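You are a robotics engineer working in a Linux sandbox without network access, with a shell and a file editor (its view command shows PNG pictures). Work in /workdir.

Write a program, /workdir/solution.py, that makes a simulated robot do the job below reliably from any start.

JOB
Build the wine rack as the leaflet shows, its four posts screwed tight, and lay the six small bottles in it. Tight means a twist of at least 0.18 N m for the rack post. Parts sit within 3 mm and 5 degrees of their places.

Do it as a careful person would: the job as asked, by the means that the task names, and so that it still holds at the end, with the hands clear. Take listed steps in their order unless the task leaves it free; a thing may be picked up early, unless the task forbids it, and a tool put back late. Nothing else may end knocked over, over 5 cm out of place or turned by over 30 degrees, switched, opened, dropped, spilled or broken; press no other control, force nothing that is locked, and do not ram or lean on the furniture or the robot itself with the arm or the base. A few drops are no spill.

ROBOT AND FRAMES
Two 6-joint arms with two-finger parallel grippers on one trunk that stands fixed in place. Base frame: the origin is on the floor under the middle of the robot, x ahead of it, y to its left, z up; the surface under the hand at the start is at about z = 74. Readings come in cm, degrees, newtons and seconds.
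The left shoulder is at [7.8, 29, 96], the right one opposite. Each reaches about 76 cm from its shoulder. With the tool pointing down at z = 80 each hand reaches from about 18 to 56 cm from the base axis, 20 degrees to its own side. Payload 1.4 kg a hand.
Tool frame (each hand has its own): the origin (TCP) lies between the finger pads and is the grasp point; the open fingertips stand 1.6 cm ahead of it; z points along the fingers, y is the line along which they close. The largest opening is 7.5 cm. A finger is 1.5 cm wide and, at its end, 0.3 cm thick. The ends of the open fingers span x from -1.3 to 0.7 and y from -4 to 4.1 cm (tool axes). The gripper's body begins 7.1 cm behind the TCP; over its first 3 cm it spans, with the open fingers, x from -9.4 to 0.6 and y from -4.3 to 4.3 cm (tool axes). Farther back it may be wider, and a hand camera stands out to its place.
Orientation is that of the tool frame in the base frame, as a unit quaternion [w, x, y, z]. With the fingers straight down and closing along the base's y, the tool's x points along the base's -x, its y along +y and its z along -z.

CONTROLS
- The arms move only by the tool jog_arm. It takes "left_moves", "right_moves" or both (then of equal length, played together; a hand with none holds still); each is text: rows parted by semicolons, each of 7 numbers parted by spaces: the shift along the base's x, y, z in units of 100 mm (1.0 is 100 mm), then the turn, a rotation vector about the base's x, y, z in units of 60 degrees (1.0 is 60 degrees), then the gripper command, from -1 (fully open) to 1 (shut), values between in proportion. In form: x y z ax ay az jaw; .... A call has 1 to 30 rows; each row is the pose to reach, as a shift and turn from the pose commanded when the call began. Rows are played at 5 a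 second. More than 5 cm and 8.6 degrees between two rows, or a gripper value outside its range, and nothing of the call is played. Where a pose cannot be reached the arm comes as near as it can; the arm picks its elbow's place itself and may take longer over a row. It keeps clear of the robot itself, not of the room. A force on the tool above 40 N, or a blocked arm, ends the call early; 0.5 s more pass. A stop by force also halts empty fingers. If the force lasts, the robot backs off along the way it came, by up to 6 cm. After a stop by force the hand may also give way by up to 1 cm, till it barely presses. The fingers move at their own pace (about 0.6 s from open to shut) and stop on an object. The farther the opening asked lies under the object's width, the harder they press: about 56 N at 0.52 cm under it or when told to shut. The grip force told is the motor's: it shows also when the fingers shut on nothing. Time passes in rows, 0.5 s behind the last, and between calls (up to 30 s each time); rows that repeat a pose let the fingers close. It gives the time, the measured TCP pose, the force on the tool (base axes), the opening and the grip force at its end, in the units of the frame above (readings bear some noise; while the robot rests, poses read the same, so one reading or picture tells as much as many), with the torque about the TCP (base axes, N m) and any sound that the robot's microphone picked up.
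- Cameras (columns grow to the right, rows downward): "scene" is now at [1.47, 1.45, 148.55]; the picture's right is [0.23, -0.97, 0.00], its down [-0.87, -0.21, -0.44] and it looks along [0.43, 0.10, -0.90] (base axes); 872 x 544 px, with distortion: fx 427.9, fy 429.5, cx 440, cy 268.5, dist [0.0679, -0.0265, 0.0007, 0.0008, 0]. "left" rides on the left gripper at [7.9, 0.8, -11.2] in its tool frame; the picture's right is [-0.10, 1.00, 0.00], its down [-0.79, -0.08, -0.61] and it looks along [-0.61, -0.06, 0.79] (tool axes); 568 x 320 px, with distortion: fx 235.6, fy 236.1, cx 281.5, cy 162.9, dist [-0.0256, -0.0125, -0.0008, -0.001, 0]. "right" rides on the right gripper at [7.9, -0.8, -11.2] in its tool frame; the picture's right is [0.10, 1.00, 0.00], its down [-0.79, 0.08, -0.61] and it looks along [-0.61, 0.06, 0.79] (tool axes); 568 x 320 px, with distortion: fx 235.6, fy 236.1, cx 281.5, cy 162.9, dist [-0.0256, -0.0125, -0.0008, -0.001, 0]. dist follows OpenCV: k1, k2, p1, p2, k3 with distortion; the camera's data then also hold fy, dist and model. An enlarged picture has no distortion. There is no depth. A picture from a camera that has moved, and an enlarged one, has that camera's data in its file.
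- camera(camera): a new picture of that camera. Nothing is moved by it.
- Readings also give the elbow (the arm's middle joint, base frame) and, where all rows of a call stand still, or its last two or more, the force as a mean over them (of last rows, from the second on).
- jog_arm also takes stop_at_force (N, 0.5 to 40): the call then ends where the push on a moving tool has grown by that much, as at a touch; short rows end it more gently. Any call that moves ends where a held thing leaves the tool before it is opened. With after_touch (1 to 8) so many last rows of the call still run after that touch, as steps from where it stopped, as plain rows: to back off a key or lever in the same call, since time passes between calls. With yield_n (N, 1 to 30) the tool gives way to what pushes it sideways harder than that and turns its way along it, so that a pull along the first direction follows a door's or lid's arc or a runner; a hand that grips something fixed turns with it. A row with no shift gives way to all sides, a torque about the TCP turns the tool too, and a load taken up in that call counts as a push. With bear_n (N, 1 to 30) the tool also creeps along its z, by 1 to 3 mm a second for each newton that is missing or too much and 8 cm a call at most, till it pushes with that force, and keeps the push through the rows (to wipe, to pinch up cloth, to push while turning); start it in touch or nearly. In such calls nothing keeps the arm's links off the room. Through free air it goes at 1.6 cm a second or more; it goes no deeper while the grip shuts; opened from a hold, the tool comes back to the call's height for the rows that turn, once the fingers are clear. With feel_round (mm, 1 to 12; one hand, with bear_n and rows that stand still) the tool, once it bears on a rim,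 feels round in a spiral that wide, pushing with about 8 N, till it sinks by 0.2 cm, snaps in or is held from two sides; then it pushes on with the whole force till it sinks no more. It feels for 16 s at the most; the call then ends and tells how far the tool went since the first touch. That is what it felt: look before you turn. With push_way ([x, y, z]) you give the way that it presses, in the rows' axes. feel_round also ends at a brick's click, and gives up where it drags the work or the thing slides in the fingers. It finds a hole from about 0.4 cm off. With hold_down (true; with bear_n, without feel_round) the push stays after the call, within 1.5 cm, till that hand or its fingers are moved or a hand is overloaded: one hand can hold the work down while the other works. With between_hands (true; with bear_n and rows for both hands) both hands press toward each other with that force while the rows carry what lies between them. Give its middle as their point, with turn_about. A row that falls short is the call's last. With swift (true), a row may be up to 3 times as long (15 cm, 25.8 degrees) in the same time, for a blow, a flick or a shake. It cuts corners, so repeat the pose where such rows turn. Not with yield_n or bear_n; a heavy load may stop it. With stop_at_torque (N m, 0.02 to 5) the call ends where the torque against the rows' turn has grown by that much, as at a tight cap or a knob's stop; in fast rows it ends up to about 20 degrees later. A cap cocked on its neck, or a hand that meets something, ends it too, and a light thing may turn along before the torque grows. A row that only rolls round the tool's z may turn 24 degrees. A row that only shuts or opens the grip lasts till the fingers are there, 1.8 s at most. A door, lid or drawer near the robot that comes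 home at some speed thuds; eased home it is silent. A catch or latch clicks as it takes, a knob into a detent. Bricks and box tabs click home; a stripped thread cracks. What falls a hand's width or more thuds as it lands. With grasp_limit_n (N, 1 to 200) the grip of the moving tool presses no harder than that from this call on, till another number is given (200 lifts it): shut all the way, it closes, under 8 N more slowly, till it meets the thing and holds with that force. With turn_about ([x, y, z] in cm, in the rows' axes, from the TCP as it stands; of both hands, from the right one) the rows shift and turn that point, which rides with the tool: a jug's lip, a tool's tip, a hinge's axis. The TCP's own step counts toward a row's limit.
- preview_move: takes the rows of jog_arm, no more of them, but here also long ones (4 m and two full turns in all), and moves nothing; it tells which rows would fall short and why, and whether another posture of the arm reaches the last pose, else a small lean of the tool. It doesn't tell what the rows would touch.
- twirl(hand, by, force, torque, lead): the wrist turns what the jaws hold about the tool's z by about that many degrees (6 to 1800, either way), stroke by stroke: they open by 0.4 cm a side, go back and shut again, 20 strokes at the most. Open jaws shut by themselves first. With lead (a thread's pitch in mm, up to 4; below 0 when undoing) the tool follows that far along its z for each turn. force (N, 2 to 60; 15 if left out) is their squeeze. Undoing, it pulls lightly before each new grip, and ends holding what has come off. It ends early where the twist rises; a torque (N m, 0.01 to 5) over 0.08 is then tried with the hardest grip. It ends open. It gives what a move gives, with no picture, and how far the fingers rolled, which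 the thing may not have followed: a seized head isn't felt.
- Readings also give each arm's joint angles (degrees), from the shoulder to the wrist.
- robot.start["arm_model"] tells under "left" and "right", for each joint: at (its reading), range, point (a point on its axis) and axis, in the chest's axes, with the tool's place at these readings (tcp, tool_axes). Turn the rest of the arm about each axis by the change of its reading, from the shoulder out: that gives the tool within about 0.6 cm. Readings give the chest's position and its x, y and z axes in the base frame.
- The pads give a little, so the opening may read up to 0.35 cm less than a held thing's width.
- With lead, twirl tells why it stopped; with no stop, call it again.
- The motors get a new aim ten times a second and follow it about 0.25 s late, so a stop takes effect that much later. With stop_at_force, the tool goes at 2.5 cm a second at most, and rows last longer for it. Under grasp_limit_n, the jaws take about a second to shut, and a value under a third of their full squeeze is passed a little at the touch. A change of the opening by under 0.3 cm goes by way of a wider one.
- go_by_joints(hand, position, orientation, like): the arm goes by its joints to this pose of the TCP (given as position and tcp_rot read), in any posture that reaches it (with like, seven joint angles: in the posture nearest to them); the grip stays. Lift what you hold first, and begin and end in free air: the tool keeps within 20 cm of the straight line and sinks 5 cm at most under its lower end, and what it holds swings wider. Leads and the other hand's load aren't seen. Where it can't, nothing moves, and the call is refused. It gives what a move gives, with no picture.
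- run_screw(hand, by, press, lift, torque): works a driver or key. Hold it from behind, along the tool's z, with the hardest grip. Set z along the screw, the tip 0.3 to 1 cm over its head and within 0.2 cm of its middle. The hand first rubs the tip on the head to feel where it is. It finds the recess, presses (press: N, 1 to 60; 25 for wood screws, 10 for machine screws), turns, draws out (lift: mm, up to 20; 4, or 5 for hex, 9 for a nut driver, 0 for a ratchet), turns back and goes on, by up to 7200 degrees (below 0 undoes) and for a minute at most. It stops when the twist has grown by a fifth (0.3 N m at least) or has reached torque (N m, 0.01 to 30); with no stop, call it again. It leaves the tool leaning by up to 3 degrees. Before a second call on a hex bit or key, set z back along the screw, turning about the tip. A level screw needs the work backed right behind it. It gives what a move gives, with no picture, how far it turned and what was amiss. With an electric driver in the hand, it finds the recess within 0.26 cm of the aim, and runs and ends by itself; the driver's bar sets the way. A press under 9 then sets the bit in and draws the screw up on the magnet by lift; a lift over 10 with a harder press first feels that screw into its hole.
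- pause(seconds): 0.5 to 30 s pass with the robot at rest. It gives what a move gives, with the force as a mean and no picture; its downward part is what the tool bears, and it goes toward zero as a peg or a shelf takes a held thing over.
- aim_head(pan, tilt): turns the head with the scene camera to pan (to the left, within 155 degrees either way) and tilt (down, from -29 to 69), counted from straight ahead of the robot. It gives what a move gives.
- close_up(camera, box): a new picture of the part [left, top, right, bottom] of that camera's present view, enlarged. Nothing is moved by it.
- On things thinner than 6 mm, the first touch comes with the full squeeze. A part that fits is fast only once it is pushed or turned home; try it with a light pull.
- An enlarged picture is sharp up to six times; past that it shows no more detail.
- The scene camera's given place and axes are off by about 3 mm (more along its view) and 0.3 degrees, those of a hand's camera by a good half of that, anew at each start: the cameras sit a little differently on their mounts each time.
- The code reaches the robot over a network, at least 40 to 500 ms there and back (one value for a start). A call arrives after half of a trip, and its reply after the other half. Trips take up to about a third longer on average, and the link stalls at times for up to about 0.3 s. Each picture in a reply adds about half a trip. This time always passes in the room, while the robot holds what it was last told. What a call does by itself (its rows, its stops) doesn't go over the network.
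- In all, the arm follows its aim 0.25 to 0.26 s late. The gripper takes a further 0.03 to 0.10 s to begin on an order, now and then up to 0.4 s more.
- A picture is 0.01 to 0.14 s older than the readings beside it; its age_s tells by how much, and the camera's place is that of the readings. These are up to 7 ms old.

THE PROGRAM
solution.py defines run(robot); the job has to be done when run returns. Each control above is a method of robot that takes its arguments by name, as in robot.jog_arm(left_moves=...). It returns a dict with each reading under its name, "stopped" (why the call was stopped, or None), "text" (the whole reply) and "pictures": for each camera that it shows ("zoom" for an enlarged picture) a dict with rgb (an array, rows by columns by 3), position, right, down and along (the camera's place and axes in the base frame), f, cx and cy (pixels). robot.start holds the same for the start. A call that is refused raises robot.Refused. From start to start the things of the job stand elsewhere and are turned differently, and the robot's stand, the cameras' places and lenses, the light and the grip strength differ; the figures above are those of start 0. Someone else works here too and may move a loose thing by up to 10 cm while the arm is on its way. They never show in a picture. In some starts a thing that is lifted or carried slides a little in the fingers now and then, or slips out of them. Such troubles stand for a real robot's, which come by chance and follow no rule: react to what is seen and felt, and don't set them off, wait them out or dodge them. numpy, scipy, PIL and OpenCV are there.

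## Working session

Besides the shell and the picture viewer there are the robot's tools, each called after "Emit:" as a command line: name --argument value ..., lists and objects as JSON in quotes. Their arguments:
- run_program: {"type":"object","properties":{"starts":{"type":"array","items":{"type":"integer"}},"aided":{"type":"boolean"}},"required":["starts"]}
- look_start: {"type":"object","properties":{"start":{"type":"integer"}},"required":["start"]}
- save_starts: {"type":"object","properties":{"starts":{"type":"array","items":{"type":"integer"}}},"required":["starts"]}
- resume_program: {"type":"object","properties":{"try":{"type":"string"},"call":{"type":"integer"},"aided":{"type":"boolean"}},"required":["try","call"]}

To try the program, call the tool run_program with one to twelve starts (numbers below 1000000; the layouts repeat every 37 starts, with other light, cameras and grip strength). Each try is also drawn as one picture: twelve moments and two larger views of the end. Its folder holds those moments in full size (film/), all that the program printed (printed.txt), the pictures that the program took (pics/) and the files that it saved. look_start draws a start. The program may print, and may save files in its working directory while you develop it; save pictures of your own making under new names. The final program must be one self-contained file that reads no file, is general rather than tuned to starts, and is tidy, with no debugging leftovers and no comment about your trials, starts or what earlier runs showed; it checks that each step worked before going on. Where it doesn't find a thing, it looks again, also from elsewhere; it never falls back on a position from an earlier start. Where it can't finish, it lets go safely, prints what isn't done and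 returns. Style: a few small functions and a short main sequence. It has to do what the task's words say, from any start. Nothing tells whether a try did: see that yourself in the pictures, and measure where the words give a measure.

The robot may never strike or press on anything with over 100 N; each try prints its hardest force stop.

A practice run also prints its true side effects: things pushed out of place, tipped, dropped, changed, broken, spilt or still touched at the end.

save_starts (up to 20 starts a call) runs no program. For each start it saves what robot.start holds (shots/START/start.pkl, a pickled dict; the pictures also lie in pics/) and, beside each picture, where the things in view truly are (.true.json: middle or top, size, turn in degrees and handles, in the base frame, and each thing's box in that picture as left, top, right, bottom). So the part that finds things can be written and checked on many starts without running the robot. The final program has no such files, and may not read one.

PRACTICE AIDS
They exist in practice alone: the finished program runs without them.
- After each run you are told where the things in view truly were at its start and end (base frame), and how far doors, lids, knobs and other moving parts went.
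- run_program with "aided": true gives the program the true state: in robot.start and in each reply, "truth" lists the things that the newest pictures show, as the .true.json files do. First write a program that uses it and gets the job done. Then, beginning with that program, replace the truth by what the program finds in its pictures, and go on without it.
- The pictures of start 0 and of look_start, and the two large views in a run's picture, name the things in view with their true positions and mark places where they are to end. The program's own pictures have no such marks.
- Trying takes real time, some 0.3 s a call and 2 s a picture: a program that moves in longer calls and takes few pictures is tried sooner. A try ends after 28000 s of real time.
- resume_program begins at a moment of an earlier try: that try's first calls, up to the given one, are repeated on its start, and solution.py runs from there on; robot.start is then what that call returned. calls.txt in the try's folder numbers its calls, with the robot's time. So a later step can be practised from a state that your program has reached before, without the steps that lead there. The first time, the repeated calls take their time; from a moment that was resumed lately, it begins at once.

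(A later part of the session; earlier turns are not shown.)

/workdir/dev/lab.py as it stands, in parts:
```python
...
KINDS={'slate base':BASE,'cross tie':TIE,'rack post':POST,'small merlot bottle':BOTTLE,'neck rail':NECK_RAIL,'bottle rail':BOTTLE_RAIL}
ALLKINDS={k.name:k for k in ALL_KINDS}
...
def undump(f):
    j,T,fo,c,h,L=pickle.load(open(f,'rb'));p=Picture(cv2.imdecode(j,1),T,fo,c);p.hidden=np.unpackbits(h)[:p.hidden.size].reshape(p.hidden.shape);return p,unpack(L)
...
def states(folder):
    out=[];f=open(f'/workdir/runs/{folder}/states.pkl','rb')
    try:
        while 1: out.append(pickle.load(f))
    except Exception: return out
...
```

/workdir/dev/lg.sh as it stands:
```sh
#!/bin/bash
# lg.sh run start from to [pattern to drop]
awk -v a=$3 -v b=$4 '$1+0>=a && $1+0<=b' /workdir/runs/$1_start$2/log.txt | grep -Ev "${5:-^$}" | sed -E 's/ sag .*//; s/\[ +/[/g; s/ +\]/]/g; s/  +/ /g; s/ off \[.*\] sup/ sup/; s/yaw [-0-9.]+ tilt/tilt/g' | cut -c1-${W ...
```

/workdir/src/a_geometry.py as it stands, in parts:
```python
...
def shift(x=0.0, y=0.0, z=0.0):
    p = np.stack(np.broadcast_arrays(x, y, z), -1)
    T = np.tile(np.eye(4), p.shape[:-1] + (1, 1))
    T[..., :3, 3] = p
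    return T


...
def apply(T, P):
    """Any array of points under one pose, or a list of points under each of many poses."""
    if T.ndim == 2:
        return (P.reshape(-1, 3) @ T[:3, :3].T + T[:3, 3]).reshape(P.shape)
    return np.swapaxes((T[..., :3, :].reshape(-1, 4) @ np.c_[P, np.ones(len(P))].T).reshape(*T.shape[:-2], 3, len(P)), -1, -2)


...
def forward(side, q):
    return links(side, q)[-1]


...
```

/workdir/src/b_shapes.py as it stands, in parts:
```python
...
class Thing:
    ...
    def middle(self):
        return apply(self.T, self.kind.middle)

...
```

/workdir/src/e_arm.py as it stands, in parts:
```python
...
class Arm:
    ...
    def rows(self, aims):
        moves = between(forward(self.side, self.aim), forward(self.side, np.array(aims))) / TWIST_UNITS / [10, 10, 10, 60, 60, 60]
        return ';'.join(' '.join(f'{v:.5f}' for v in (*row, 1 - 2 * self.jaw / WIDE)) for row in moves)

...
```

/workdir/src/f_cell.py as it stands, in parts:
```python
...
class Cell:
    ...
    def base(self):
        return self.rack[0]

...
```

```bash
cd /workdir; W=200 dev/lg.sh 022 37 640 700; echo; W=200 dev/lg.sh 022 44 985 1035 "  track"
```

```text
 640.0 move r 1 [55.07 -23.71 79.23] err [0.3 0.04 0.14 0.19 -0.66 0.01] dq [-0.03 -0.07 -0.15 -0.46 -0.11 -0.01]
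 641.1 move r 1 [54.64 -23.82 78.81] err [-0.14 -0.07 -0.28 -0.14 0.41 -0.04] dq [-0.03 0.33 0.05 0.04 0.09 -0.01]
 642.2 move r 1 [54.42 -23.85 78.9] err [-0.35 -0.1 -0.19 -0.17 0.71 -0.04] dq [-0.03 0.03 0.35 0.34 0.09 -0.01]
 644.0 shut 2.46
 646.1 move r 6 [54.5 -23.88 83.47] err [0.08 -0.08 -0.44 -0.07 0.39 -0.] dq [-0.1 0.85 -0.51 0.06 0. -0.1]
 646.1 look r 140 ok moved [-0.05 0.02 -0.33 -0.03 0.06 -0.1] sup 0.80 488
 646.1 track 141 post(55,-24,83.3) 1 [0.2 0.24 0.09 0.19 -0.85 0.18] 0.66 53
 646.1 track 142 post(55,-23,82.9) 1 [0.36 0.29 -0.24 -0.94 3.31 0.54] 0.76 54
 646.1 track 143 post(55,-23,82.9) 1 [0.36 0.29 -0.25 -1.03 3.37 0.13] 0.74 54
 646.1 picked 2.46 grip [-0.81 0.2 0.26 -0.02 2.7 -0.53]
 650.4 move r 1 [47.29 -12.33 87.47] err [-0.24 -0.37 0.03 -1.49 0.93 0.07] dq [0.08 0.6 -1.08 1.91 1.02 0.01]
 650.4 look r 144 ok moved [-0.22 -0.17 -0.14 -0.72 0.2 -0.17] sup 0.77 871
 650.4 track 145 base(41,2,76.2) 5 [-0.04 0.04 -0.01 0.27 -0.06 0.14] 0.79 440
 650.4 track 146 post(46,-11,87.2) 1 [-0.01 0.16 0.01 0.06 -0.55 0.2] 0.65 55
 650.4 track 147 post(46,-11,87.1) 1 [0. 0.17 -0.05 -1.2 -0.36 0.33] 0.75 53
 650.4 track 148 post(47,-12,87.4) 1 [0.06 0.04 0.21 0.99 -0.3 -0.57] 0.72 50
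 650.4 watch miss [0.57 -0.59 4.88 0.06 -0.44 4.86] true-model [0.71 -0.74 0.7] tilt 3 | base true-model [0.28 0.12 -0.06] tilt 0
 652.7 move r 2 [46.87 -12.97 85.74] err [-0.68 -0.73 0.05 -0.97 1.63 0.28] dq [-0.46 -0.16 0.15 2.13 0.3 -0.78]
 652.7 look r 149 ok moved [-0.2 0.21 0.07 -0.13 0.24 0.33] sup 0.79 914
 652.7 track 150 base(41,2,76.2) 5 [-0.01 0.01 0.01 0.09 -0.06 0.01] 0.76 487
 652.7 track 151 post(46,-11,85.5) 1 [-0.04 0.1 -0.12 0.37 0.4 0.08] 0.72 53
 652.7 track 152 post(46,-11,85.6) 1 [-0.02 0.05 -0.08 -0.53 0.16 -0.16] 0.70 53
 652.7 track 153 post(46,-12,85.6) 1 [-0. 0.01 0.01 0.76 0.77 -0.08] 0.73 52
 652.7 watch miss [0.45 -1.12 3.3 0.36 -0.79 3.3] true-model [0.73 -0.76 0.78] tilt 5 | base true-model [0.29 0.11 -0.06] tilt 0
 654.8 move r 2 [47.09 -12.2 85.46] err [-0.43 0.11 0.34 -0.08 0.97 0.63] dq [0.24 -0.04 -0.72 1.82 -0.3 -0.41]
 656.3 move r 2 [47.18 -12.72 83.8] err [-0.34 -0.41 -0.71 -1.26 1.25 0.04] dq [-0.06 0.99 -0.01 0.68 0.7 -0.11]
 657.4 move r 1 [47.35 -12.54 83.87] err [-0.17 -0.23 -0.04 -0.33 0.54 -0.06] dq [-0.16 0.09 -0.07 0.63 0.1 -0.11]
 658.7 move r 2 [47.64 -12.09 86.46] err [0.11 0.22 0.65 0.51 -0.74 0.25] dq [0.14 -0.75 -0.24 0.15 -0.2 -0.11]
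 660.2 move r 2 [47.44 -12.49 85.33] err [-0.08 -0.18 0.22 -0.26 -0.16 -0.34] dq [-0.06 -0.54 0.38 0.02 0.3 0.29]
 661.3 move r 1 [47.66 -12.31 84.43] err [0.14 0. -0.09 0.06 -0.17 0.04] dq [-0.06 0.19 -0.11 -0.22 0. -0.11]
 662.4 move r 1 [47.66 -12.22 83.96] err [0.14 0.09 0.04 -0.03 0.05 0.05] dq [0.04 0.39 -0.77 0.43 0. -0.01]
 662.4 hover 9 [-0.07 0.14 1.44 -0.08 0.15 1.44]
 663.9 move r 3 [47.48 -12.38 82.41] err [-0.04 -0.07 -0.2 -0.06 0.14 -0.05] dq [-0.06 0.16 0.22 -0.22 0. -0.01]
 663.9 look r 154 ok moved [0.07 -0.04 0.25 0.01 -0.04 0.13] sup 0.80 638
 663.9 track 155 base(40,2,76.2) 5 [-0.01 0.01 0. 0.03 -0.06 0.07] 0.79 307
 663.9 track 156 post(47,-11,82.4) 1 [-0. -0.05 -0. -1.04 -0.31 0.29] 0.54 54
 663.9 track 157 post(47,-11,82.4) 1 [0.02 -0.07 0.06 -0.3 -0.13 0.06] 0.59 54
 663.9 track 158 post(47,-11,82.4) 1 [0.01 -0.07 0.04 -0.51 -0.08 0.15] 0.54 54
 663.9 watch miss [0.18 0. 0.14 0.02 -0.01 0.14] true-model [0.75 -0.95 0.83] tilt 5 | base true-model [0.31 0.11 -0.07] tilt 0
 666.3 shut 2.46
 671.6 stroke J6 -86.2 82.8 z 82.85 w 2.46 [0.1, -0.03, 0.04] [-7.2, -5.3, 0.9] 7] Y -145.0 tilt 6
 678.8 move r 23 [47.24 -10.88 82.86] err [0.29 0.1 0.38 0.38 -0.74 -0.35] dq [-0.06 -0.41 -0.19 -0.31 -0.02 0.31]
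 678.8 look r 159 ok moved [0.04 0.12 -0.14 -0.09 0.09 0.03] sup 0.74 754
 678.8 track 160 base(40,2,76.2) 6 [-0.05 0.03 -0.01 0.09 -0.01 -0.02] 0.71 500
 680.9 move r 1 [46.36 -11.18 82.17] err [-0.53 -0.22 -0.27 -0.33 1.12 0.66] dq [-0.04 0.11 0.47 0.76 -0.19 -0.72]
 682.0 move r 1 [47.25 -10.86 82.74] err [0.36 0.1 0.29 0.21 -0.74 0.36] dq [-0.04 -0.09 -0.53 -0.04 0.11 -0.42]
 683.1 move r 1 [46.79 -10.97 82.22] err [-0.1 -0.02 -0.23 0.11 0.23 -0.11] dq [-0.04 0.11 0.37 -0.34 -0.19 0.08]
 688.0 TROUBLE call 369 the fingers did not close on it
 688.0 shut 4.52
 688.0 FINISH post(47,-11,82.2) true-model [0.81 5.96 -3.9] tilt 90 | base true-model [0.36 0.08 -0.06] tilt 0
 692.6 move r 8 [47.09 -12.74 88.47] err [-0.26 -0.17 -0.46 -0.43 0.84 0.3] dq [-0.05 0.43 0.37 0.24 0.06 -0.36]
 692.6 SURVEY call 372

 986.4 move l 2 [46.15 10.58 85.44] err [-0.2 -0.08 -0.35 -0.08 -0.2 -0.24] dq [0.2 -0.35 1.44 -1.32 0.01 -0.04]
 986.4 look l 260 ok moved [-0.04 0.02 0.04 0. 0.01 0.05] sup 0.87 579
 986.4 watch miss [0.03 -0.14 2.92 0.05 -0.17 2.92] true-model [-10.73 0.16 -3.03] tilt 0 | base true-model [0.02 0.27 -0.12] tilt 0
 988.1 move l 1 [46.17 10.66 84.89] err [-0.09 0.01 -0.27 0.09 0.3 0.31] dq [0.03 0.3 0.09 -0.01 0.03 0.34]
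 989.0 move l 1 [46.38 10.69 84.74] err [0.12 0.04 0.18 0. -0.19 -0.17] dq [-0.07 -0.1 -0.25 0.12 0.03 -0.26]
 990.0 move l 1 [46.33 10.68 83.96] err [0.07 0.02 -0. -0.09 -0.14 0.31] dq [-0.07 -0.02 0.05 -0.15 0.03 0.24]
 990.0 hover 5 [-0.02 0.08 1.4 -0.03 0.06 1.4]
 991.4 move l 3 [46.32 10.68 83.3] err [0.06 0.02 0.64 -0.07 -0.07 -0.1] dq [-0.07 -0.51 -0.65 1.03 -0.07 -0.16]
 991.4 look l 263 ok moved [0.08 0.07 -0. 0.06 -0.35 0.24] sup 0.88 496
 991.4 watch miss [-0.11 0.08 0.77 -0.12 0.08 0.77] true-model [-10.97 -0.01 -0.89] tilt 0 | base true-model [0.02 0.26 -0.13] tilt 0
 993.2 move l 2 [46.19 10.5 83.21] err [-0.12 -0.13 0.97 0.04 0.04 -0.38] dq [0.22 -0.87 -0.82 1.71 -0.02 -0.17]
 993.2 look l 266 ok moved [0.08 0.22 0.02 0. -0.08 0.34] sup 0.89 493
 993.2 watch miss [-0.11 0.03 0.78 -0.12 0.04 0.78] true-model [-10.92 -0. -0.9] tilt 0 | base true-model [0.02 0.27 -0.13] tilt 0
 997.9 wiggle 0.3 [0.39 0.09 0.89 0.15 -1.13 -0.24] [2.7, -1.7, 2.7]
 997.9 look l 269 ok moved [-0.04 -0.06 -0.05 -0.03 0.06 -0.21] sup 0.87 473
 997.9 watch miss [-0.06 0.39 0.09 -0.1 0.52 0.09] true-model [-11.44 0.01 -0.21] tilt 0 | base true-model [0.01 0.27 -0.14] tilt 0
 1002.6 wiggle 0.6 [0.4 0.13 0.62 0.04 -0.72 0.52] [3.2, -0.8, 2.7]
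 1002.6 look l 272 ok moved [0.02 0.02 -0.02 -0.05 0.04 0.1] sup 0.88 465
 1002.6 watch miss [-0.05 0.46 0.07 -0.11 0.58 0.07] true-model [-11.52 -0. -0.19] tilt 0 | base true-model [0. 0.26 -0.13] tilt 0
 1004.6 move l 3 [46.84 10.51 85.72] err [0.31 -0.19 0.56 -0.63 -1.05 0.07] dq [-0. -0.67 -0.03 -0.5 -0.1 0.1]
 1005.5 move l 1 [45.61 10.73 85.3] err [-0.38 0.14 -0.55 0.45 0.78 -0.19] dq [0.07 0.27 0.75 -0.16 0.03 -0.13]
 1005.5 look l 275 ok moved [0.01 -0.08 -0.01 0.01 0.14 -0.05] sup 0.88 575
 1005.5 watch miss [-0.09 -0.48 2.65 -0.04 -0.22 2.64] true-model [-10.7 0.03 -2.74] tilt 0 | base true-model [-0.09 0.28 -0.14] tilt 0
 1007.0 move l 1 [45.97 10.66 85.15] err [0.03 0.06 -0.07 0.17 0.43 0.03] dq [-0.1 0.46 -0.65 0.65 -0.05 -0.06]
 1008.0 move l 1 [45.98 10.5 84.8] err [0.05 -0.09 0.18 -0.04 -0.16 -0.05] dq [0.1 -0.09 -0.25 0.19 0.05 0.04]
 1009.0 move l 1 [45.99 10.53 84.16] err [0.05 -0.07 0.14 -0.03 -0.3 0.07] dq [0.1 -0.16 -0.01 -0.08 0.15 0.14]
 1009.0 hover 5 [0.08 0.08 1.54 0.07 0.04 1.54]
 1010.4 move l 3 [45.97 10.5 83.2] err [0.04 -0.1 0.48 0.06 0.02 -0.45] dq [0.1 -0.26 -0.72 0.94 -0.05 -0.36]
 1010.4 look l 278 ok moved [0.01 0.04 0.07 -0.01 -0.09 0.13] sup 0.87 520
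 1010.4 watch miss [0.03 0.06 0.61 0.04 0.17 0.61] true-model [-11.16 0.13 -0.71] tilt 0 | base true-model [-0.08 0.28 -0.14] tilt 0
 1012.1 shut 2.39
 1016.3 stroke J6 41.3 -89.3 z 83.31 w 2.39 [0.05, -0.14, 0.09] [-10.1, 2.2, -0.8] 1] Y -117.0 tilt 0
 1023.3 move l 23 [46.74 10.73 82.74] err [0.11 0.01 0.18 0.44 -0.92 -0.64] dq [0.22 -0.63 0.72 -0.88 0.75 -0.49]
 1023.3 look l 281 ok moved [0.07 -0.13 -0.05 -0.11 -0.2 -0.18] sup 0.66 566
 1025.7 move l 1 [46.63 10.86 82.45] err [-0.02 0.14 -0.09 0.63 0.01 0.39] dq [0.06 0.2 -0.15 0.33 0.59 0.43]
 1030.7 TROUBLE call 592 the fingers did not close on it
 1030.7 shut 4.52
 1030.7 FINISH post(47,11,82.3) true-model [-11.05 0.08 -0.09] tilt 0 | base true-model [-0.08 0.27 -0.14] tilt 0
 1034.8 move l 7 [45.49 9.46 89.27] err [-0.17 0.08 0. -0.09 0.06 -0.18] dq [-0.03 -0.53 0.9 -0.42 -0.12 -0.22]
 1034.8 SURVEY call 595
```

```bash
cd /workdir; cat dev/show.py; W=200 dev/lg.sh 022 37 609 640 "move"; cd dev; python show.py 022:37 141 143 148 158
```

```text
"""show.py run n n ... : overlays of dumped pictures into t.png"""
import sys,os;os.chdir('/workdir/dev')
from lab import *
ims=[];run=None
for a in sys.argv[1:]:
    if not a.isdigit(): run=glob.glob('/workdir/runs/'+a.replace(':','_start'))[0];continue
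    p,th=undump(glob.glob(f'{run}/d/{int(a):03d}_*')[0]);w=int(os.environ.get('W',780));im=overlay(p,th if not os.environ.get('RAW') else [],w/p.size[0])
    cv2.putText(im,f'{run[14:]} {a}',(6,18),0,.55,(0,255,255),2);ims.append(im)
n=max(1,1600//w);h=max(i.shape[0] for i in ims);ims=[cv2.copyMakeBorder(i,0,h-i.shape[0],0,w-i.shape[1],0) for i in ims]
n=min(n,len(ims));ims+=[0*ims[0]]*(-len(ims)%n)
cv2.imwrite('t.png',np.vstack([np.hstack(ims[i:i+n]) for i in range(0,len(ims),n)]))
 609.7 track 133 base(41,2,76.2) 5 [0.01 0.02 0.01 -0. -0.04 0.15] 0.92 409
 609.7 post seen [-0.08 -0.02 0.02 0.13 -0.11 0.] (np.float64(0.9545454545454546), 0.9887640449438202)
 609.7 FINISH post(34,15,82.1) true-model [0.15 0.12 0.06] tilt 0 | base true-model [0.24 0.15 -0.07] tilt 0
 609.7 PICK call 326 r post(55,-24,79.0) g0 cost 0.8 -> [46.98 -11.03 77.24] FINAL [] true-model [0.27 0.19 -0.05] tilt 0
 629.4 track 135 post(55,-24,79.0) 1 [0.04 0.03 -0.06 -0.02 0. 0.] 0.90 88
 631.9 track 137 post(55,-24,79.0) 1 [0.07 -0.01 -0.02 -0.02 0.01 0.] 0.90 88
 634.1 track 139 post(55,-24,78.9) 1 [0.03 0.01 -0.03 0.02 -0.02 0.] 0.87 89
```

View /workdir/dev/t.png

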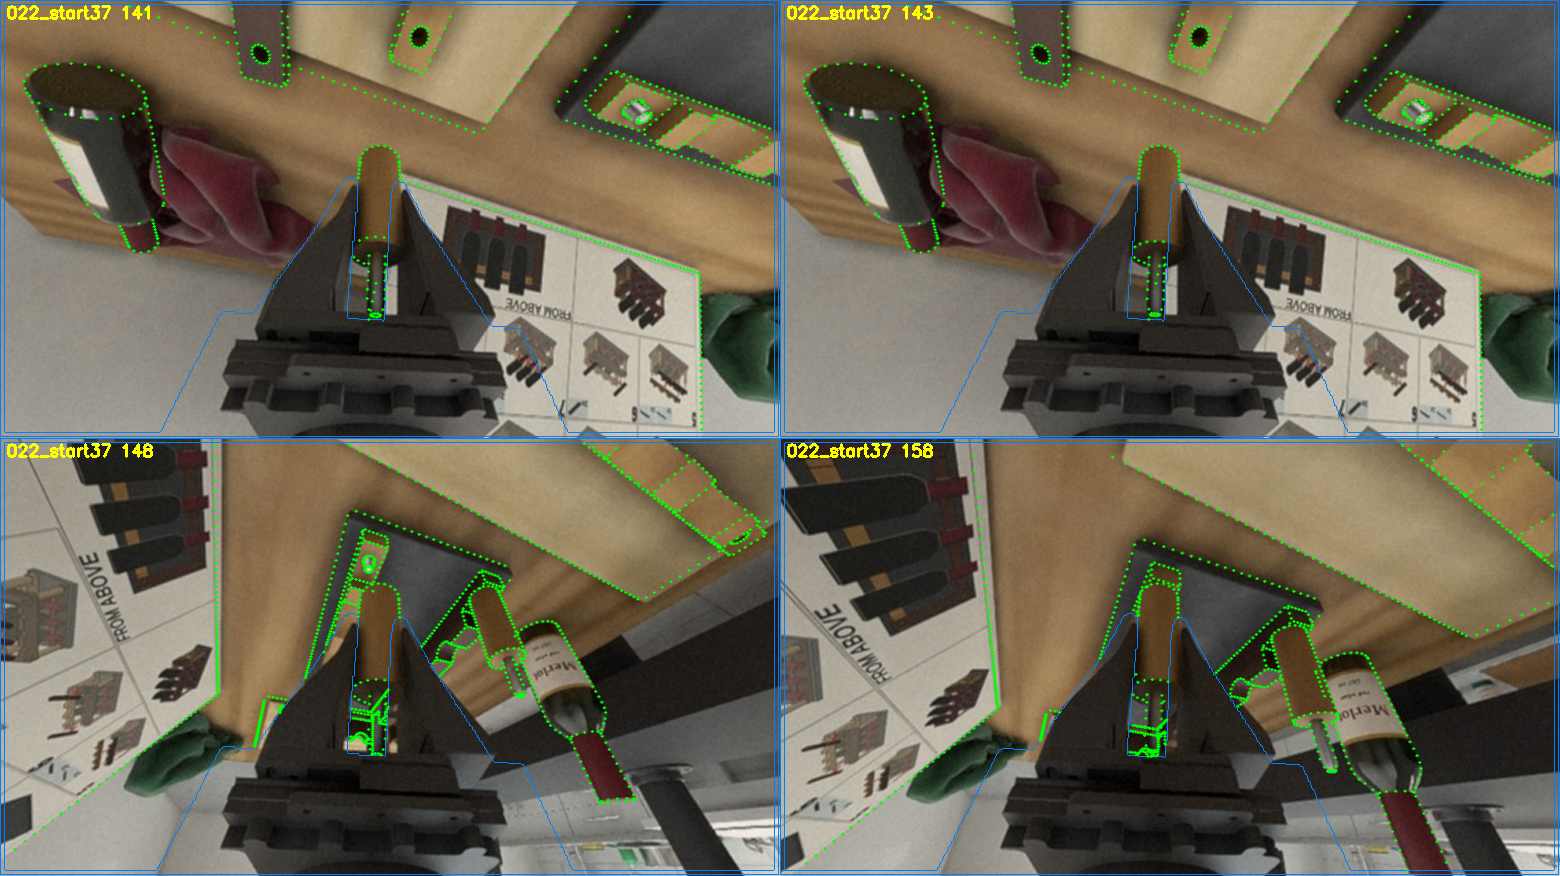

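```bash
cd /workdir; cat > dev/t17.py <<'E'
# error of the held thing's estimate at each watch, in the tool's axes
from lab import *
import re
kind=ALLKINDS[sys.argv[2]]
for f in sorted(glob.glob(f'/workdir/runs/{sys.argv[1]}_*')):
    f=os.path.basename(f);S=states(f);last=None;rows=[]
    def flush():
        if rows:
            r=np.array(rows);print(f[9:],f'{r[0,0]:.0f}',len(r),'err(tool) med',np.median(r[:,1:4],0),'first',r[0,1:4],'last',r[-1,1:4],'true grip first',r[0,4:7],'range',np.ptp(r[:,4:7],axis=0))
        rows.clear()
    for k,(t,s,now) in enumerate(S[:-1]):
        held=[(i,a) for i,a in enumerate(s['arms']) if a['held'] is not None and s['things'][a['held']][0]==kind.name]
        if not held: flush();continue
        if now['t']-S[k-1][0]>0.9 or not s['rack']: continue
        i,a=held[0];th=Thing(kind,s['things'][a['held']][1]);base=Thing(BASE,s['things'][s['rack'][0]][1])
        if norm((th.middle-base.middle)[:2])>16 or th.middle[2]>95: continue
        L=[r for r in now['truth'] if KINDS[r['name']] is kind and norm(th.middle-r['centre'])<2];B=[r for r in now['truth'] if r['name']=='slate base']
        if not L or not B: continue
        e=np.array(L[0]['centre'])-th.middle-(np.array(B[0]['centre'])-base.middle);T=th.T@inv(a['grip'])
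        rows.append(np.r_[t,T[:3,:3].T@e,apply(inv(T),th.middle+e)])
    flush()
E
cd dev; python t17.py 022 post | sed -E 's/\[ +/[/g; s/ +\]/]/g; s/  +/ /g; s/0\././g'; python -c "
from lab import *
p,_=undump(glob.glob('/workdir/runs/022_start37/d/141*')[0]);print(p.size,p.f)"
```

```text
37 449 6 err(tool) med [-.02 .02 -.16] first [-.12 .07 -.02] last [-.01 .07 -.18] true grip first [-.29 -.03 -.14] range [.1 .08 .1]
37 650 2 err(tool) med [.68 -.11 -1.05] first [.71 -.11 -.99] last [.65 -.1 -1.11] true grip first [-.54 .04 -.39] range [.08 .02 .01]
37 775 8 err(tool) med [.12 -.05 -.31] first [.11 -.06 -.26] last [.01 -.08 -.16] true grip first [-.41 .1 -.44] range [.07 .13 .21]
38 272 2 err(tool) med [-.05 -.15 .02] first [-.05 -.15 .04] last [-.05 -.15 -.] true grip first [.24 -.11 -.14] range [.01 .01 .02]
38 665 2 err(tool) med [.25 .04 -.55] first [.25 .02 -.56] last [.24 .05 -.55] true grip first [.15 .08 -.3] range [.08 .02 .04]
39 838 4 err(tool) med [-. -.13 -.13] first [-.01 -.11 -.15] last [.02 -.18 -.1] true grip first [.24 -.09 .05] range [.13 .11 .09]
39 1032 4 err(tool) med [.33 -.01 -.48] first [.32 -. -.56] last [.25 -.04 -.43] true grip first [.12 -.07 -.34] range [.07 .1 .04]
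39 1219 2 err(tool) med [.01 .1 -.19] first [-. .12 -.16] last [.02 .08 -.21] true grip first [-.03 .04 -.44] range [.02 .06 .02]
40 341 4 err(tool) med [.1 -.03 -.11] first [.09 -.07 -.15] last [.07 -.02 -.04] true grip first [.19 -.18 -.07] range [.07 .1 .06]
40 508 2 err(tool) med [.08 -.02 -.4] first [.13 -. -.5] last [.02 -.05 -.29] true grip first [.61 -.17 .53] range [.14 .04 .11]
40 852 25 err(tool) med [.15 -.18 -.26] first [.02 -.2 -.14] last [.13 -.2 -.27] true grip first [.03 -.37 -.18] range [.22 .17 .28]
40 1165 2 err(tool) med [.08 -.21 -.1] first [.06 -.25 -.09] last [.09 -.18 -.11] true grip first [-.25 -.38 -.15] range [.08 .05 .01]
41 723 2 err(tool) med [.1 -.03 -.25] first [.07 -.02 -.25] last [.14 -.04 -.25] true grip first [-.08 -.03 -.09] range [.02 .02 .01]
41 936 7 err(tool) med [.24 -.13 -.33] first [.48 -.19 -.41] last [.21 -.06 -.29] true grip first [.3 -.32 -.33] range [.26 .14 .29]
41 1153 2 err(tool) med [.22 .04 -.4] first [.21 .03 -.36] last [.23 .06 -.45] true grip first [.17 -. -.01] range [.06 .01 .06]
44 472 5 err(tool) med [-.02 .02 -.16] first [-.06 .02 -.14] last [-.08 -.07 -.1] true grip first [.14 -.32 -.08] range [.19 .13 .19]
44 646 2 err(tool) med [-.03 -.02 -.19] first [.03 -.01 -.25] last [-.1 -.04 -.12] true grip first [.26 -.33 -.22] range [.16 .05 .02]
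44 788 3 err(tool) med [.16 -. -.26] first [.16 -.03 -.26] last [.1 -. -.26] true grip first [.2 -.35 -.11] range [.2 .12 .24]
46 490 7 err(tool) med [.03 -.02 -.28] first [.19 -.02 -.48] last [.03 -.02 -.23] true grip first [.12 -.1 -.32] range [.11 .15 .11]
46 686 6 err(tool) med [.07 -.07 -.33] first [.04 -.08 -.35] last [.11 -.03 -.4] true grip first [.05 -.09 -.05] range [.04 .1 .1]
46 893 16 err(tool) med [.14 .03 -.2] first [.17 -. -.14] last [.22 .05 -.18] true grip first [.29 .14 -.17] range [.2 .18 .21]
50 428 2 err(tool) med [-.01 -.01 .04] first [-.04 -. .11] last [.01 -.01 -.02] true grip first [-.05 -.22 .37] range [.1 . .02]
50 634 2 err(tool) med [-.02 -.13 -.28] first [-.04 -.13 -.34] last [.01 -.14 -.22] true grip first [.09 -.25 -.25] range [.04 .02 .14]
50 903 4 err(tool) med [.05 .02 -.22] first [.02 -.01 -.23] last [.13 .03 -.19] true grip first [-.76 -.16 -.46] range [.19 .09 .07]
62 1150 4 err(tool) med [.24 .05 -.31] first [.43 .13 -.51] last [.16 .05 -.25] true grip first [.37 .19 .11] range [.23 .11 .12]
62 1349 6 err(tool) med [-.06 -.03 .] first [-.01 -.05 -.] last [-.03 . -.03] true grip first [.2 -.07 -.34] range [.1 .12 .08]
62 1571 1 err(tool) med [.02 .03 -.12] first [.02 .03 -.12] last [.02 .03 -.12] true grip first [-.64 .07 .69] range [. . .]
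62 1602 2 err(tool) med [.11 .1 -.25] first [.07 .03 -.14] last [.15 .18 -.35] true grip first [-1.04 .02 .26] range [.36 .16 .2]
62 1639 7 err(tool) med [.15 -.09 -.33] first [-.09 .05 .03] last [.19 -.07 -.35] true grip first [-.08 .11 .22] range [.11 .2 .18]
63 264 2 err(tool) med [-.04 .08 -.12] first [-.04 .09 -.11] last [-.04 .07 -.14] true grip first [.02 .23 -.08] range [.07 .07 .03]
63 732 2 err(tool) med [.1 .03 -.19] first [.11 .05 -.16] last [.09 .01 -.21] true grip first [.76 .2 .66] range [.09 .04 .01]
63 764 1 err(tool) med [. .04 -.17] first [. .04 -.17] last [. .04 -.17] true grip first [.8 .17 -.11] range [. . .]
63 828 2 err(tool) med [-.07 .03 -.02] first [-.04 .04 -.05] last [-.1 .02 .] true grip first [-.1 -.25 -.03] range [.11 .1 .01]
63 1256 2 err(tool) med [.02 -.01 -.04] first [.02 -.01 -.05] last [.02 -.02 -.02] true grip first [.16 -.27 -.24] range [. .02 .01]
68 285 2 err(tool) med [-.09 -.02 -.07] first [-.09 -.01 -.07] last [-.09 -.02 -.07] true grip first [-.12 .06 -.03] range [.01 .05 .08]
68 459 2 err(tool) med [-.06 .01 -.2] first [-.07 .02 -.25] last [-.05 . -.15] true grip first [-.17 -.08 -.2] range [.05 .04 .11]
68 649 4 err(tool) med [-.02 -. -.11] first [-. .03 -.02] last [. .02 -.12] true grip first [-.05 -.05 .] range [.07 .08 .06]
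[568 319] 191.7
```

```bash
cd /workdir; cat > dev/t18.py <<'E'
# true changes of the held thing's middle in the read tool frame, from call to call
from lab import *
for f in sorted(glob.glob(f'/workdir/runs/{sys.argv[1]}_*')):
    f=os.path.basename(f);S=states(f);prev=None;out=[]
    for k,(t,s,now) in enumerate(S[:-1]):
        held=[(i,a) for i,a in enumerate(s['arms']) if a['held'] is not None]
        if not held: prev=None;continue
        if now['t']-S[k-1][0]>0.9 or not s['rack']: continue
        s=S[k+1][1];i=held[0][0];a=s['arms'][i]
        if a['held'] is None: continue
        kind=ALLKINDS[s['things'][a['held']][0]];th=Thing(kind,s['things'][a['held']][1])
        side=(1,-1)[i];q=np.delete(now[f"{('left','right')[i]}_joint angles"],2);T=shift(*a['errors'][12:])@forward(side,q+a['errors'][:6]+a['errors'][6:12]);th.T=T@a['grip']
        L=[r for r in now['truth'] if KINDS[r['name']] is kind and norm(th.middle-r['centre'])<3];B=[r for r in now['truth'] if r['name']=='slate base']
        if not L: continue
        r=min(L,key=lambda r:norm(th.middle-r['centre']));base=Thing(BASE,s['things'][s['rack'][0]][1])
        if B: bias=np.array(B[0]['centre'])-base.middle
        g=apply(inv(T),np.array(r['centre'])-bias);est=apply(inv(T),th.middle)
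        if prev is not None and (norm(g-prev[0])>.55 or norm(est-prev[1])>.55): out.append(f"{f[9:]} {t:.0f} {kind.name} true {g-prev[0]} est {est-prev[1]} down {-T[2,:3]} tilt {prev[2]}>{r['tilt']}")
        prev=g,est,r['tilt']
    print('\n'.join(out))
E
cd dev; python t18.py 022 | sed -E 's/\[ +/[/g; s/ +\]/]/g; s/  +/ /g; s/0\././g' | grep . | head -70
```

```text
37 775 post true [-.67 .03 -.74] est [-.13 -.04 .01] down [.27 -.02 .96] tilt 1>1
39 392 bottle rail true [1.11 .21 .39] est [.34 -.02 .58] down [.25 -.03 .97] tilt 1>4
39 1032 post true [.49 .3 -.15] est [-.19 -.12 .3] down [.23 -.01 .97] tilt 2>1
39 1219 post true [-.14 .75 .16] est [.03 -.09 -.08] down [.26 -.04 .96] tilt 1>1
39 1394 bottle true [-.17 .5 -.36] est [-.1 .12 -.05] down [.43 -. .9] tilt 3>89
39 1521 bottle true [.2 -.5 -.32] est [.02 -.01 -.16] down [.41 -.02 .91] tilt 5>88
39 1687 neck rail true [.45 .3 -.41] est [-.07 -.16 .01] down [.48 . .88] tilt 0>2
39 1747 cross tie true [.55 .41 -.] est [.04 .07 -.12] down [-.04 . 1.] tilt 1>1
39 1808 cross tie true [1.18 -.66 -.3] est [-.26 .01 -.02] down [.49 .01 .87] tilt 2>0
39 1862 bottle true [-.27 -.88 -.93] est [-.16 .09 -.01] down [.41 .04 .91] tilt 2>87
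39 1934 bottle true [.18 .54 -.19] est [.06 .02 -.06] down [-.37 .04 .93] tilt 92>85
39 1937 bottle true [-.09 -.03 -.03] est [.25 .04 -.64] down [-.38 .01 .92] tilt 85>86
39 2157 bottle true [-.72 -.68 .04] est [-. . .] down [.71 -.08 .7] tilt 95>94
39 2217 bottle true [.12 -.3 1.06] est [-1.16 .09 1.26] down [.78 .06 .62] tilt 84>9
40 225 neck rail true [-.16 -.67 .24] est [-.06 -.06 .36] down [-.02 -. 1.] tilt 1>4
41 936 post true [.19 -.46 -.24] est [. -. -.] down [.27 -.03 .96] tilt 0>2
41 1796 bottle true [-.4 -.29 -.29] est [-.18 .01 -.09] down [.57 -.04 .82] tilt 1>88
44 476 post true [-.33 .02 -.48] est [.04 -.07 -.1] down [.28 .03 .96] tilt 2>0
46 1533 bottle true [.55 .24 .22] est [.06 -.07 .05] down [.58 .05 .81] tilt 2>88
46 1735 cross tie true [-.66 -.87 .56] est [-.07 .1 .1] down [.49 -.01 .87] tilt 1>1
46 1858 bottle true [.17 .66 .08] est [.11 -.02 -.04] down [.71 .04 .7] tilt 2>87
46 1915 bottle true [.53 1.2 .32] est [.05 .01 .02] down [. -.22 .98] tilt 92>89
46 1985 bottle true [-.79 -.07 -.26] est [-.03 -.04 .04] down [.11 .01 .99] tilt 91>88
46 2029 bottle true [.26 -.24 .07] est [.21 .04 -.69] down [.02 -.01 1.] tilt 90>92
50 93 bottle rail true [.69 -.07 -.09] est [-.08 -.05 .01] down [-. .01 1.] tilt 0>1
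50 117 bottle rail true [-.66 .04 -.07] est [-.01 .01 -.] down [. .01 1.] tilt 0>0
50 180 neck rail true [.09 -.6 -.15] est [.03 -. .02] down [-.01 . 1.] tilt 1>1
50 599 post true [-.92 .34 .2] est [-.13 -.01 .01] down [.75 .04 .66] tilt 1>1
50 1642 bottle true [.14 -.5 -.32] est [.1 .03 .04] down [.45 .03 .89] tilt 4>90
62 435 bottle rail true [-.11 -.07 .67] est [.04 .02 .21] down [.01 -.01 1.] tilt 1>2
62 687 bottle rail true [.21 -.67 .54] est [-.06 -.01 .03] down [. .01 1.] tilt 2>1
62 690 bottle rail true [.09 .48 -.75] est [.03 -.01 .01] down [-. .04 1.] tilt 1>1
62 1150 post true [.08 .48 -.33] est [.09 .12 -.09] down [.3 -.03 .95] tilt 3>3
62 1571 post true [-.72 .47 -.1] est [-.1 . .05] down [-.02 -.03 1.] tilt 90>91
62 1607 post true [-.28 -.1 .02] est [-.43 .01 .42] down [.75 . .66] tilt 90>1
62 2063 bottle true [-.96 -.1 .15] est [-.18 . -.2] down [.57 -.03 .82] tilt 3>84
62 2066 bottle true [.04 -.05 -.08] est [-.63 -.03 .59] down [.63 -.01 .78] tilt 84>89
62 2200 bottle rail true [.3 -.06 -.48] est [.1 -.1 -.12] down [-.23 .03 .97] tilt 2>2
63 684 post true [-1.32 -.55 .05] est [.09 .03 -.03] down [.56 .01 .83] tilt 92>92
63 1163 post true [-.71 1.56 -.08] est [.05 -.04 -.13] down [-.01 .01 1.] tilt 90>88
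63 1256 post true [-.34 .02 -.45] est [.03 .03 -.08] down [.26 -. .97] tilt 1>0
63 1431 bottle true [-.91 .86 -.34] est [-.17 .02 -.03] down [.45 -.01 .9] tilt 2>89
63 1487 bottle true [-.84 1.61 -.67] est [-.15 .11 .] down [.55 -.02 .84] tilt 2>88
63 1590 bottle rail true [-.54 -.36 .29] est [.11 -.05 -.09] down [.25 -.01 .97] tilt 2>1
63 1797 cross tie true [-.49 .3 -.37] est [-.14 .12 .09] down [.49 -.02 .87] tilt 3>8
63 1864 bottle true [.41 -.72 -.1] est [. . .] down [.43 -.02 .9] tilt 3>87
63 1987 bottle true [.05 -.06 .01] est [.25 -.05 -.51] down [.44 .03 .9] tilt 88>88
63 2048 bottle true [.16 1.66 -1.04] est [-.05 -.18 -.06] down [-.01 -.09 1.] tilt 91>90
63 2088 bottle true [. .74 .05] est [-.08 -.06 -.22] down [.45 . .89] tilt 90>90
68 1304 neck rail true [-.68 -.04 -.24] est [.05 -.07 .] down [.5 .03 .87] tilt 2>1
68 1403 cross tie true [-.75 .18 -.01] est [-.07 . -.] down [.68 -.01 .73] tilt 4>2
68 1660 bottle true [-.09 -.01 -.19] est [.2 .01 -.64] down [-.03 -.2 .98] tilt 89>88
68 1722 bottle true [-.37 .11 -.69] est [-.08 -.06 .04] down [.02 .05 1.] tilt 92>90
68 1766 bottle true [-.57 .65 .32] est [-.04 -.04 -.06] down [.42 -.03 .91] tilt 91>87
```

```bash
cd /workdir; for s in 39 46 51 62 68; do echo "== $s"; grep -B7 -A1 -E "TROUBLE.*held thing left" runs/022_start$s/log.txt | grep -Ev "  track| look|>>" | sed -E 's/ sag .*//; s/ dq .*//; s/\[ +/[/g; s/ +\]/]/g; s/  +/ /g;s/the (left|right) arm was stopped: stopped in//; s/; the comm.*//' | cut -c1-150; done
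```

```text
== 39
 168.8 move r 4 [23.06 -7.32 81.16] err [0.06 -0.04 -0.11 -0.04 0.05 -0.02]
 170.9 move r 2 [22.89 -6.74 80.17] err [-0.09 0.14 0.04 0.14 0.14 0.2]
 172.5 move r 3 [23.04 -6.15 77.5] err [-0.06 0. 0.07 0.1 -0.13 0.13]
 175.4 shut 0.77
 180.4 TROUBLE call 82  row 22 (right hand): the held thing left the tool
 185.4 move r 8 [28.1 -0.02 84.35] err [-1.21 -1.84 -0.23 -3.89 3.02 -0.7]
--
 260.5 move l 1 [33.61 6.89 80.05] err [-0.27 0.06 -0.2 0.33 0.23 -0.19]
 262.1 move l 3 [34.08 7.14 77.33] err [-0.34 0.78 -0.22 0.72 1.07 0.85]
 263.2 move l 1 [34.03 6.7 77.32] err [-0.39 0.34 -0.23 0.55 0.83 0.15]
 264.3 move l 1 [34.84 5.85 77.78] err [0.42 -0.51 0.23 -0.79 -0.79 -0.14]
 265.6 move l 1 [34.81 6.14 77.67] err [0.39 -0.22 0.12 -0.57 -0.58 0.06]
 268.5 shut 0.73
 270.4 TROUBLE call 128  row 6 (left hand): the held thing left the tool
 275.1 move l 7 [34.83 6.03 84.79] err [-0.39 -0.36 0.59 -0.11 -0.17 -0.6]
--
 307.0 move l 2 [33.68 6.91 80.02] err [-0.23 0.09 -0.21 0.29 -0.07 -0.08]
 308.6 move l 3 [34.12 6.65 77.29] err [-0.34 0.3 -0.23 0.38 0.25 -0.12]
 309.7 move l 1 [34.51 6.37 77.43] err [0.06 0.03 -0.09 -0.21 -0.03 0.32]
 312.5 shut 0.77
 316.0 TROUBLE call 152  row 14 (left hand): the held thing left the tool
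 321.0 move l 8 [40.72 6.63 84.44] err [-0.42 0.15 -0.19 0.65 0.96 0.09]
== 46
 385.1 move l 6 [36.55 23.57 82.08] err [0.03 0.01 0.1 0.18 -0.14 -0.2]
 385.1 picked 0.0 grip [-0.15 -0.15 2.85 -0.04 -13.4 0.42]
 387.4 TROUBLE call 183  row 1 (left hand): the held thing left the tool
 387.4 SURVEY call 183
== 51
 142.5 move r 4 [46.61 -24.64 81.06] err [-0.21 -0.02 -0.22 0.03 0.52 -0.15]
 144.6 move r 2 [47.09 -24.69 80.18] err [-0.03 -0.23 -0.04 0. 0.21 -0.31]
 146.1 move r 3 [47.65 -24.2 77.58] err [-0.1 -0.1 0.05 -0.05 0.06 -0.24]
 149.0 shut 0.75
 153.8 TROUBLE call 68  row 21 (right hand): the held thing left the tool
 158.6 move r 7 [48.06 -13.2 84.21] err [-0.06 -0.28 -0.2 -0.16 0.37 0.]
== 62
 744.3 move l 4 [36.34 23.5 80.86] err [0.08 -0.02 0.02 -0.01 0.02 -0.05]
 746.7 move l 2 [36.25 23.46 79.77] err [-0.01 -0.04 -0.05 -0.02 -0.04 -0.04]
 748.4 move l 3 [36.21 23.71 77.08] err [-0.03 0.18 0.06 0.08 -0.06 0.36]
 750.2 shut 1.95
 752.9 TROUBLE call 435  row 7 (left hand): the held thing left the tool
 752.9 SURVEY call 435
== 68
 1351.3 shut 2.3
 1353.6 move r 6 [34.86 -29.79 81.59] err [0.08 -0.03 -0.03 -0.12 -0.1 0.07]
 1353.6 picked 0.0 grip [1.34 -0.1 4.47 0.14 -2.84 -0.36]
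 1355.7 TROUBLE call 646  row 1 (right hand): the held thing left the tool
 1355.7 SURVEY call 646
```

```bash
cd /workdir; grep -E "find|PICK|TROUBLE|WEEDED" runs/022_start38/log.txt | sed -E 's/\[ +/[/g; s/ +\]/]/g; s/  +/ /g; s/true-model.*//' | cut -c1-200 | sed -n '2,40p' | grep -v "\[\] lacking \['post'\]" | head -30; grep -n -m1 TROUBLE runs/022_start38/log.txt
```

```text
 38.8 find 5 0.4s ['post(19,12,79.0) 0.75'] lacking []
 71.4 PICK call 29 l bottle rail(36,29,76.2) g0 cost 0.9 -> [39.73 2.64 75.51] FINAL [] 
 185.6 PICK call 100 r neck rail(35,-18,76.7) g0 cost 1.0 -> [28.66 2.99 75.5] FINAL [] 
 249.0 PICK call 133 r post(47,-9,79.0) g0 cost 0.8 -> [39.27 -10.88 77.1] FINAL [] 
 407.2 PICK call 199 r post(28,-32,79.8) g0 cost 1.7 -> [29.06 16.47 77.13] FINAL [] 
 621.7 PICK call 303 l post(22,36,79.8) g0 cost 3.9 -> [39.96 16.21 77.09] FINAL [] 
 816.6 PICK call 383 l post(19,12,79.0) g1 cost 10.6 -> [22.48 10.58 74.] [] 
 826.2 TROUBLE call 388 the post is not where it was
 841.0 PICK call 399 l post(19,13,79.1) g1 cost 10.2 -> [22.59 9.42 74.] [] 
 859.5 TROUBLE call 405 the post is not where it was
 874.1 PICK call 416 l post(19,13,79.1) g1 cost 9.9 -> [22.93 11.95 74.] [] 
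 892.2 TROUBLE call 422 the post is not where it was
 906.6 PICK call 433 l post(19,12,79.1) g2 cost 9.1 -> [38.52 34.03 74.8] [] 
 924.1 TROUBLE call 439 the post is not where it was
 938.6 PICK call 450 l post(19,12,79.1) g2 cost 9.7 -> [23.86 11.9 74.] [] 
 957.0 TROUBLE call 456 the post is not where it was
 971.7 PICK call 467 l post(19,13,79.1) g2 cost 9.3 -> [23.46 9.71 74.] [] 
 989.4 TROUBLE call 473 the post is not where it was
 1004.0 PICK call 484 l post(19,13,79.1) g1 cost 9.7 -> [22.9 3.21 74.] [] 
 1022.2 TROUBLE call 490 the post is not where it was
 1037.1 PICK call 501 l post(19,12,79.1) g1 cost 9.5 -> [23.73 8.56 74.] [] 
 1055.8 TROUBLE call 507 the post is not where it was
 1071.2 PICK call 518 l post(19,12,79.1) g2 cost 10.0 -> [22.6 9.83 74.] [] 
 1089.0 TROUBLE call 524 the post is not where it was
 1104.1 PICK call 535 l post(19,13,79.0) g1 cost 10.0 -> [23.02 12.72 74.] [] 
 1122.8 TROUBLE call 541 the post is not where it was
 1137.6 PICK call 552 l post(19,12,79.1) g2 cost 9.1 -> [38.42 37.38 74.8] [] 
 1155.8 TROUBLE call 558 the post is not where it was
486:  826.2 TROUBLE call 388 the post is not where it was
```

```bash
cd /workdir; W=160 dev/lg.sh 022 38 816.5 860 "move" | head -20; cd dev; python show.py 022:38 $(grep -E " track " ../runs/022_start38/log.txt | awk '$1>816 && $1<827 {print $3}' | tail -2)
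```

```text
 816.6 track 161 base(34,3,76.1) 6 [0.06 0.01 0.01 0.03 0.02 0.28] 0.86 311
 816.6 post seen [-0.03 0.02 0.03 -0.12 0.22 0.] (np.float64(0.8522727272727273), 1.0)
 816.6 FINISH post(40,16,82.3) true-model [-0.24 -0.25 -0.07] tilt 0 | base true-model [-0.15 -0.31 -0.04] tilt 0
 816.6 PICK call 383 l post(19,12,79.0) g1 cost 10.6 -> [22.48 10.58 74.] [] true-model [-0.28 -0.28 -0.05] tilt 0
 823.2 track 163 post(19,12,79.0) 1 [0. 0. 0. 0. 0. 0.] 0.44 89
 826.2 track 165 post(19,12,79.0) 1 [0. 0. 0. 0. 0. 0.] 0.17 88
 826.2 TROUBLE call 388 the post is not where it was
 832.3 SURVEY call 391
 841.0 track 166 base(34,3,76.1) 6 [-0.02 -0.05 -0. -0.3 -0.21 -0.06] 0.93 883
 841.0 track 167 board(36,-29,74.2) 1 [-0.23 -0.23 -0.21 -0.92 2.99 -0.68] 0.86 161
 841.0 track 168 board(36,35,74.3) 1 [0.24 -0.07 -0.08 -1.21 0.56 0.24] 0.76 146
 841.0 track 169 bottle(50,-36,84.0) 1 [0.09 -0.08 -0.1 -0.08 -0.04 0.] 0.86 93
 841.0 track 170 bottle(45,44,84.0) 1 [0.02 -0. -0. -0.03 -0.06 -0.] 0.88 94
 841.0 track 171 bottle(29,42,84.1) 1 [-0.01 -0.04 0.02 -0.1 -0.06 0.] 0.79 91
 841.0 track 172 bottle(65,-22,76.4) 1 [-0.07 0.02 0.15 0.1 1.23 -0.27] 0.77 102
 841.0 track 173 bottle(23,-25,84.0) 1 [0.01 -0.01 -0.02 0.02 -0.04 0.] 0.79 81
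 841.0 track 174 bottle(37,61,76.5) 1 [-0.1 0.13 0.29 -1.65 -0.07 -0.67] 0.85 89
 841.0 track 175 neck rail(35,24,76.6) 1 [0.01 0. -0. 0.02 -0.03 -0.01] 0.94 293
 841.0 track 176 bottle rail(32,-47,75.4) 1 [-0.01 0.02 0. 0.37 -0.07 0.02] 0.83 271
 841.0 track 177 cross tie(38,-24,75.4) 1 [-0. -0. -0.01 0.1 0.14 -0.05] 0.97 143
```

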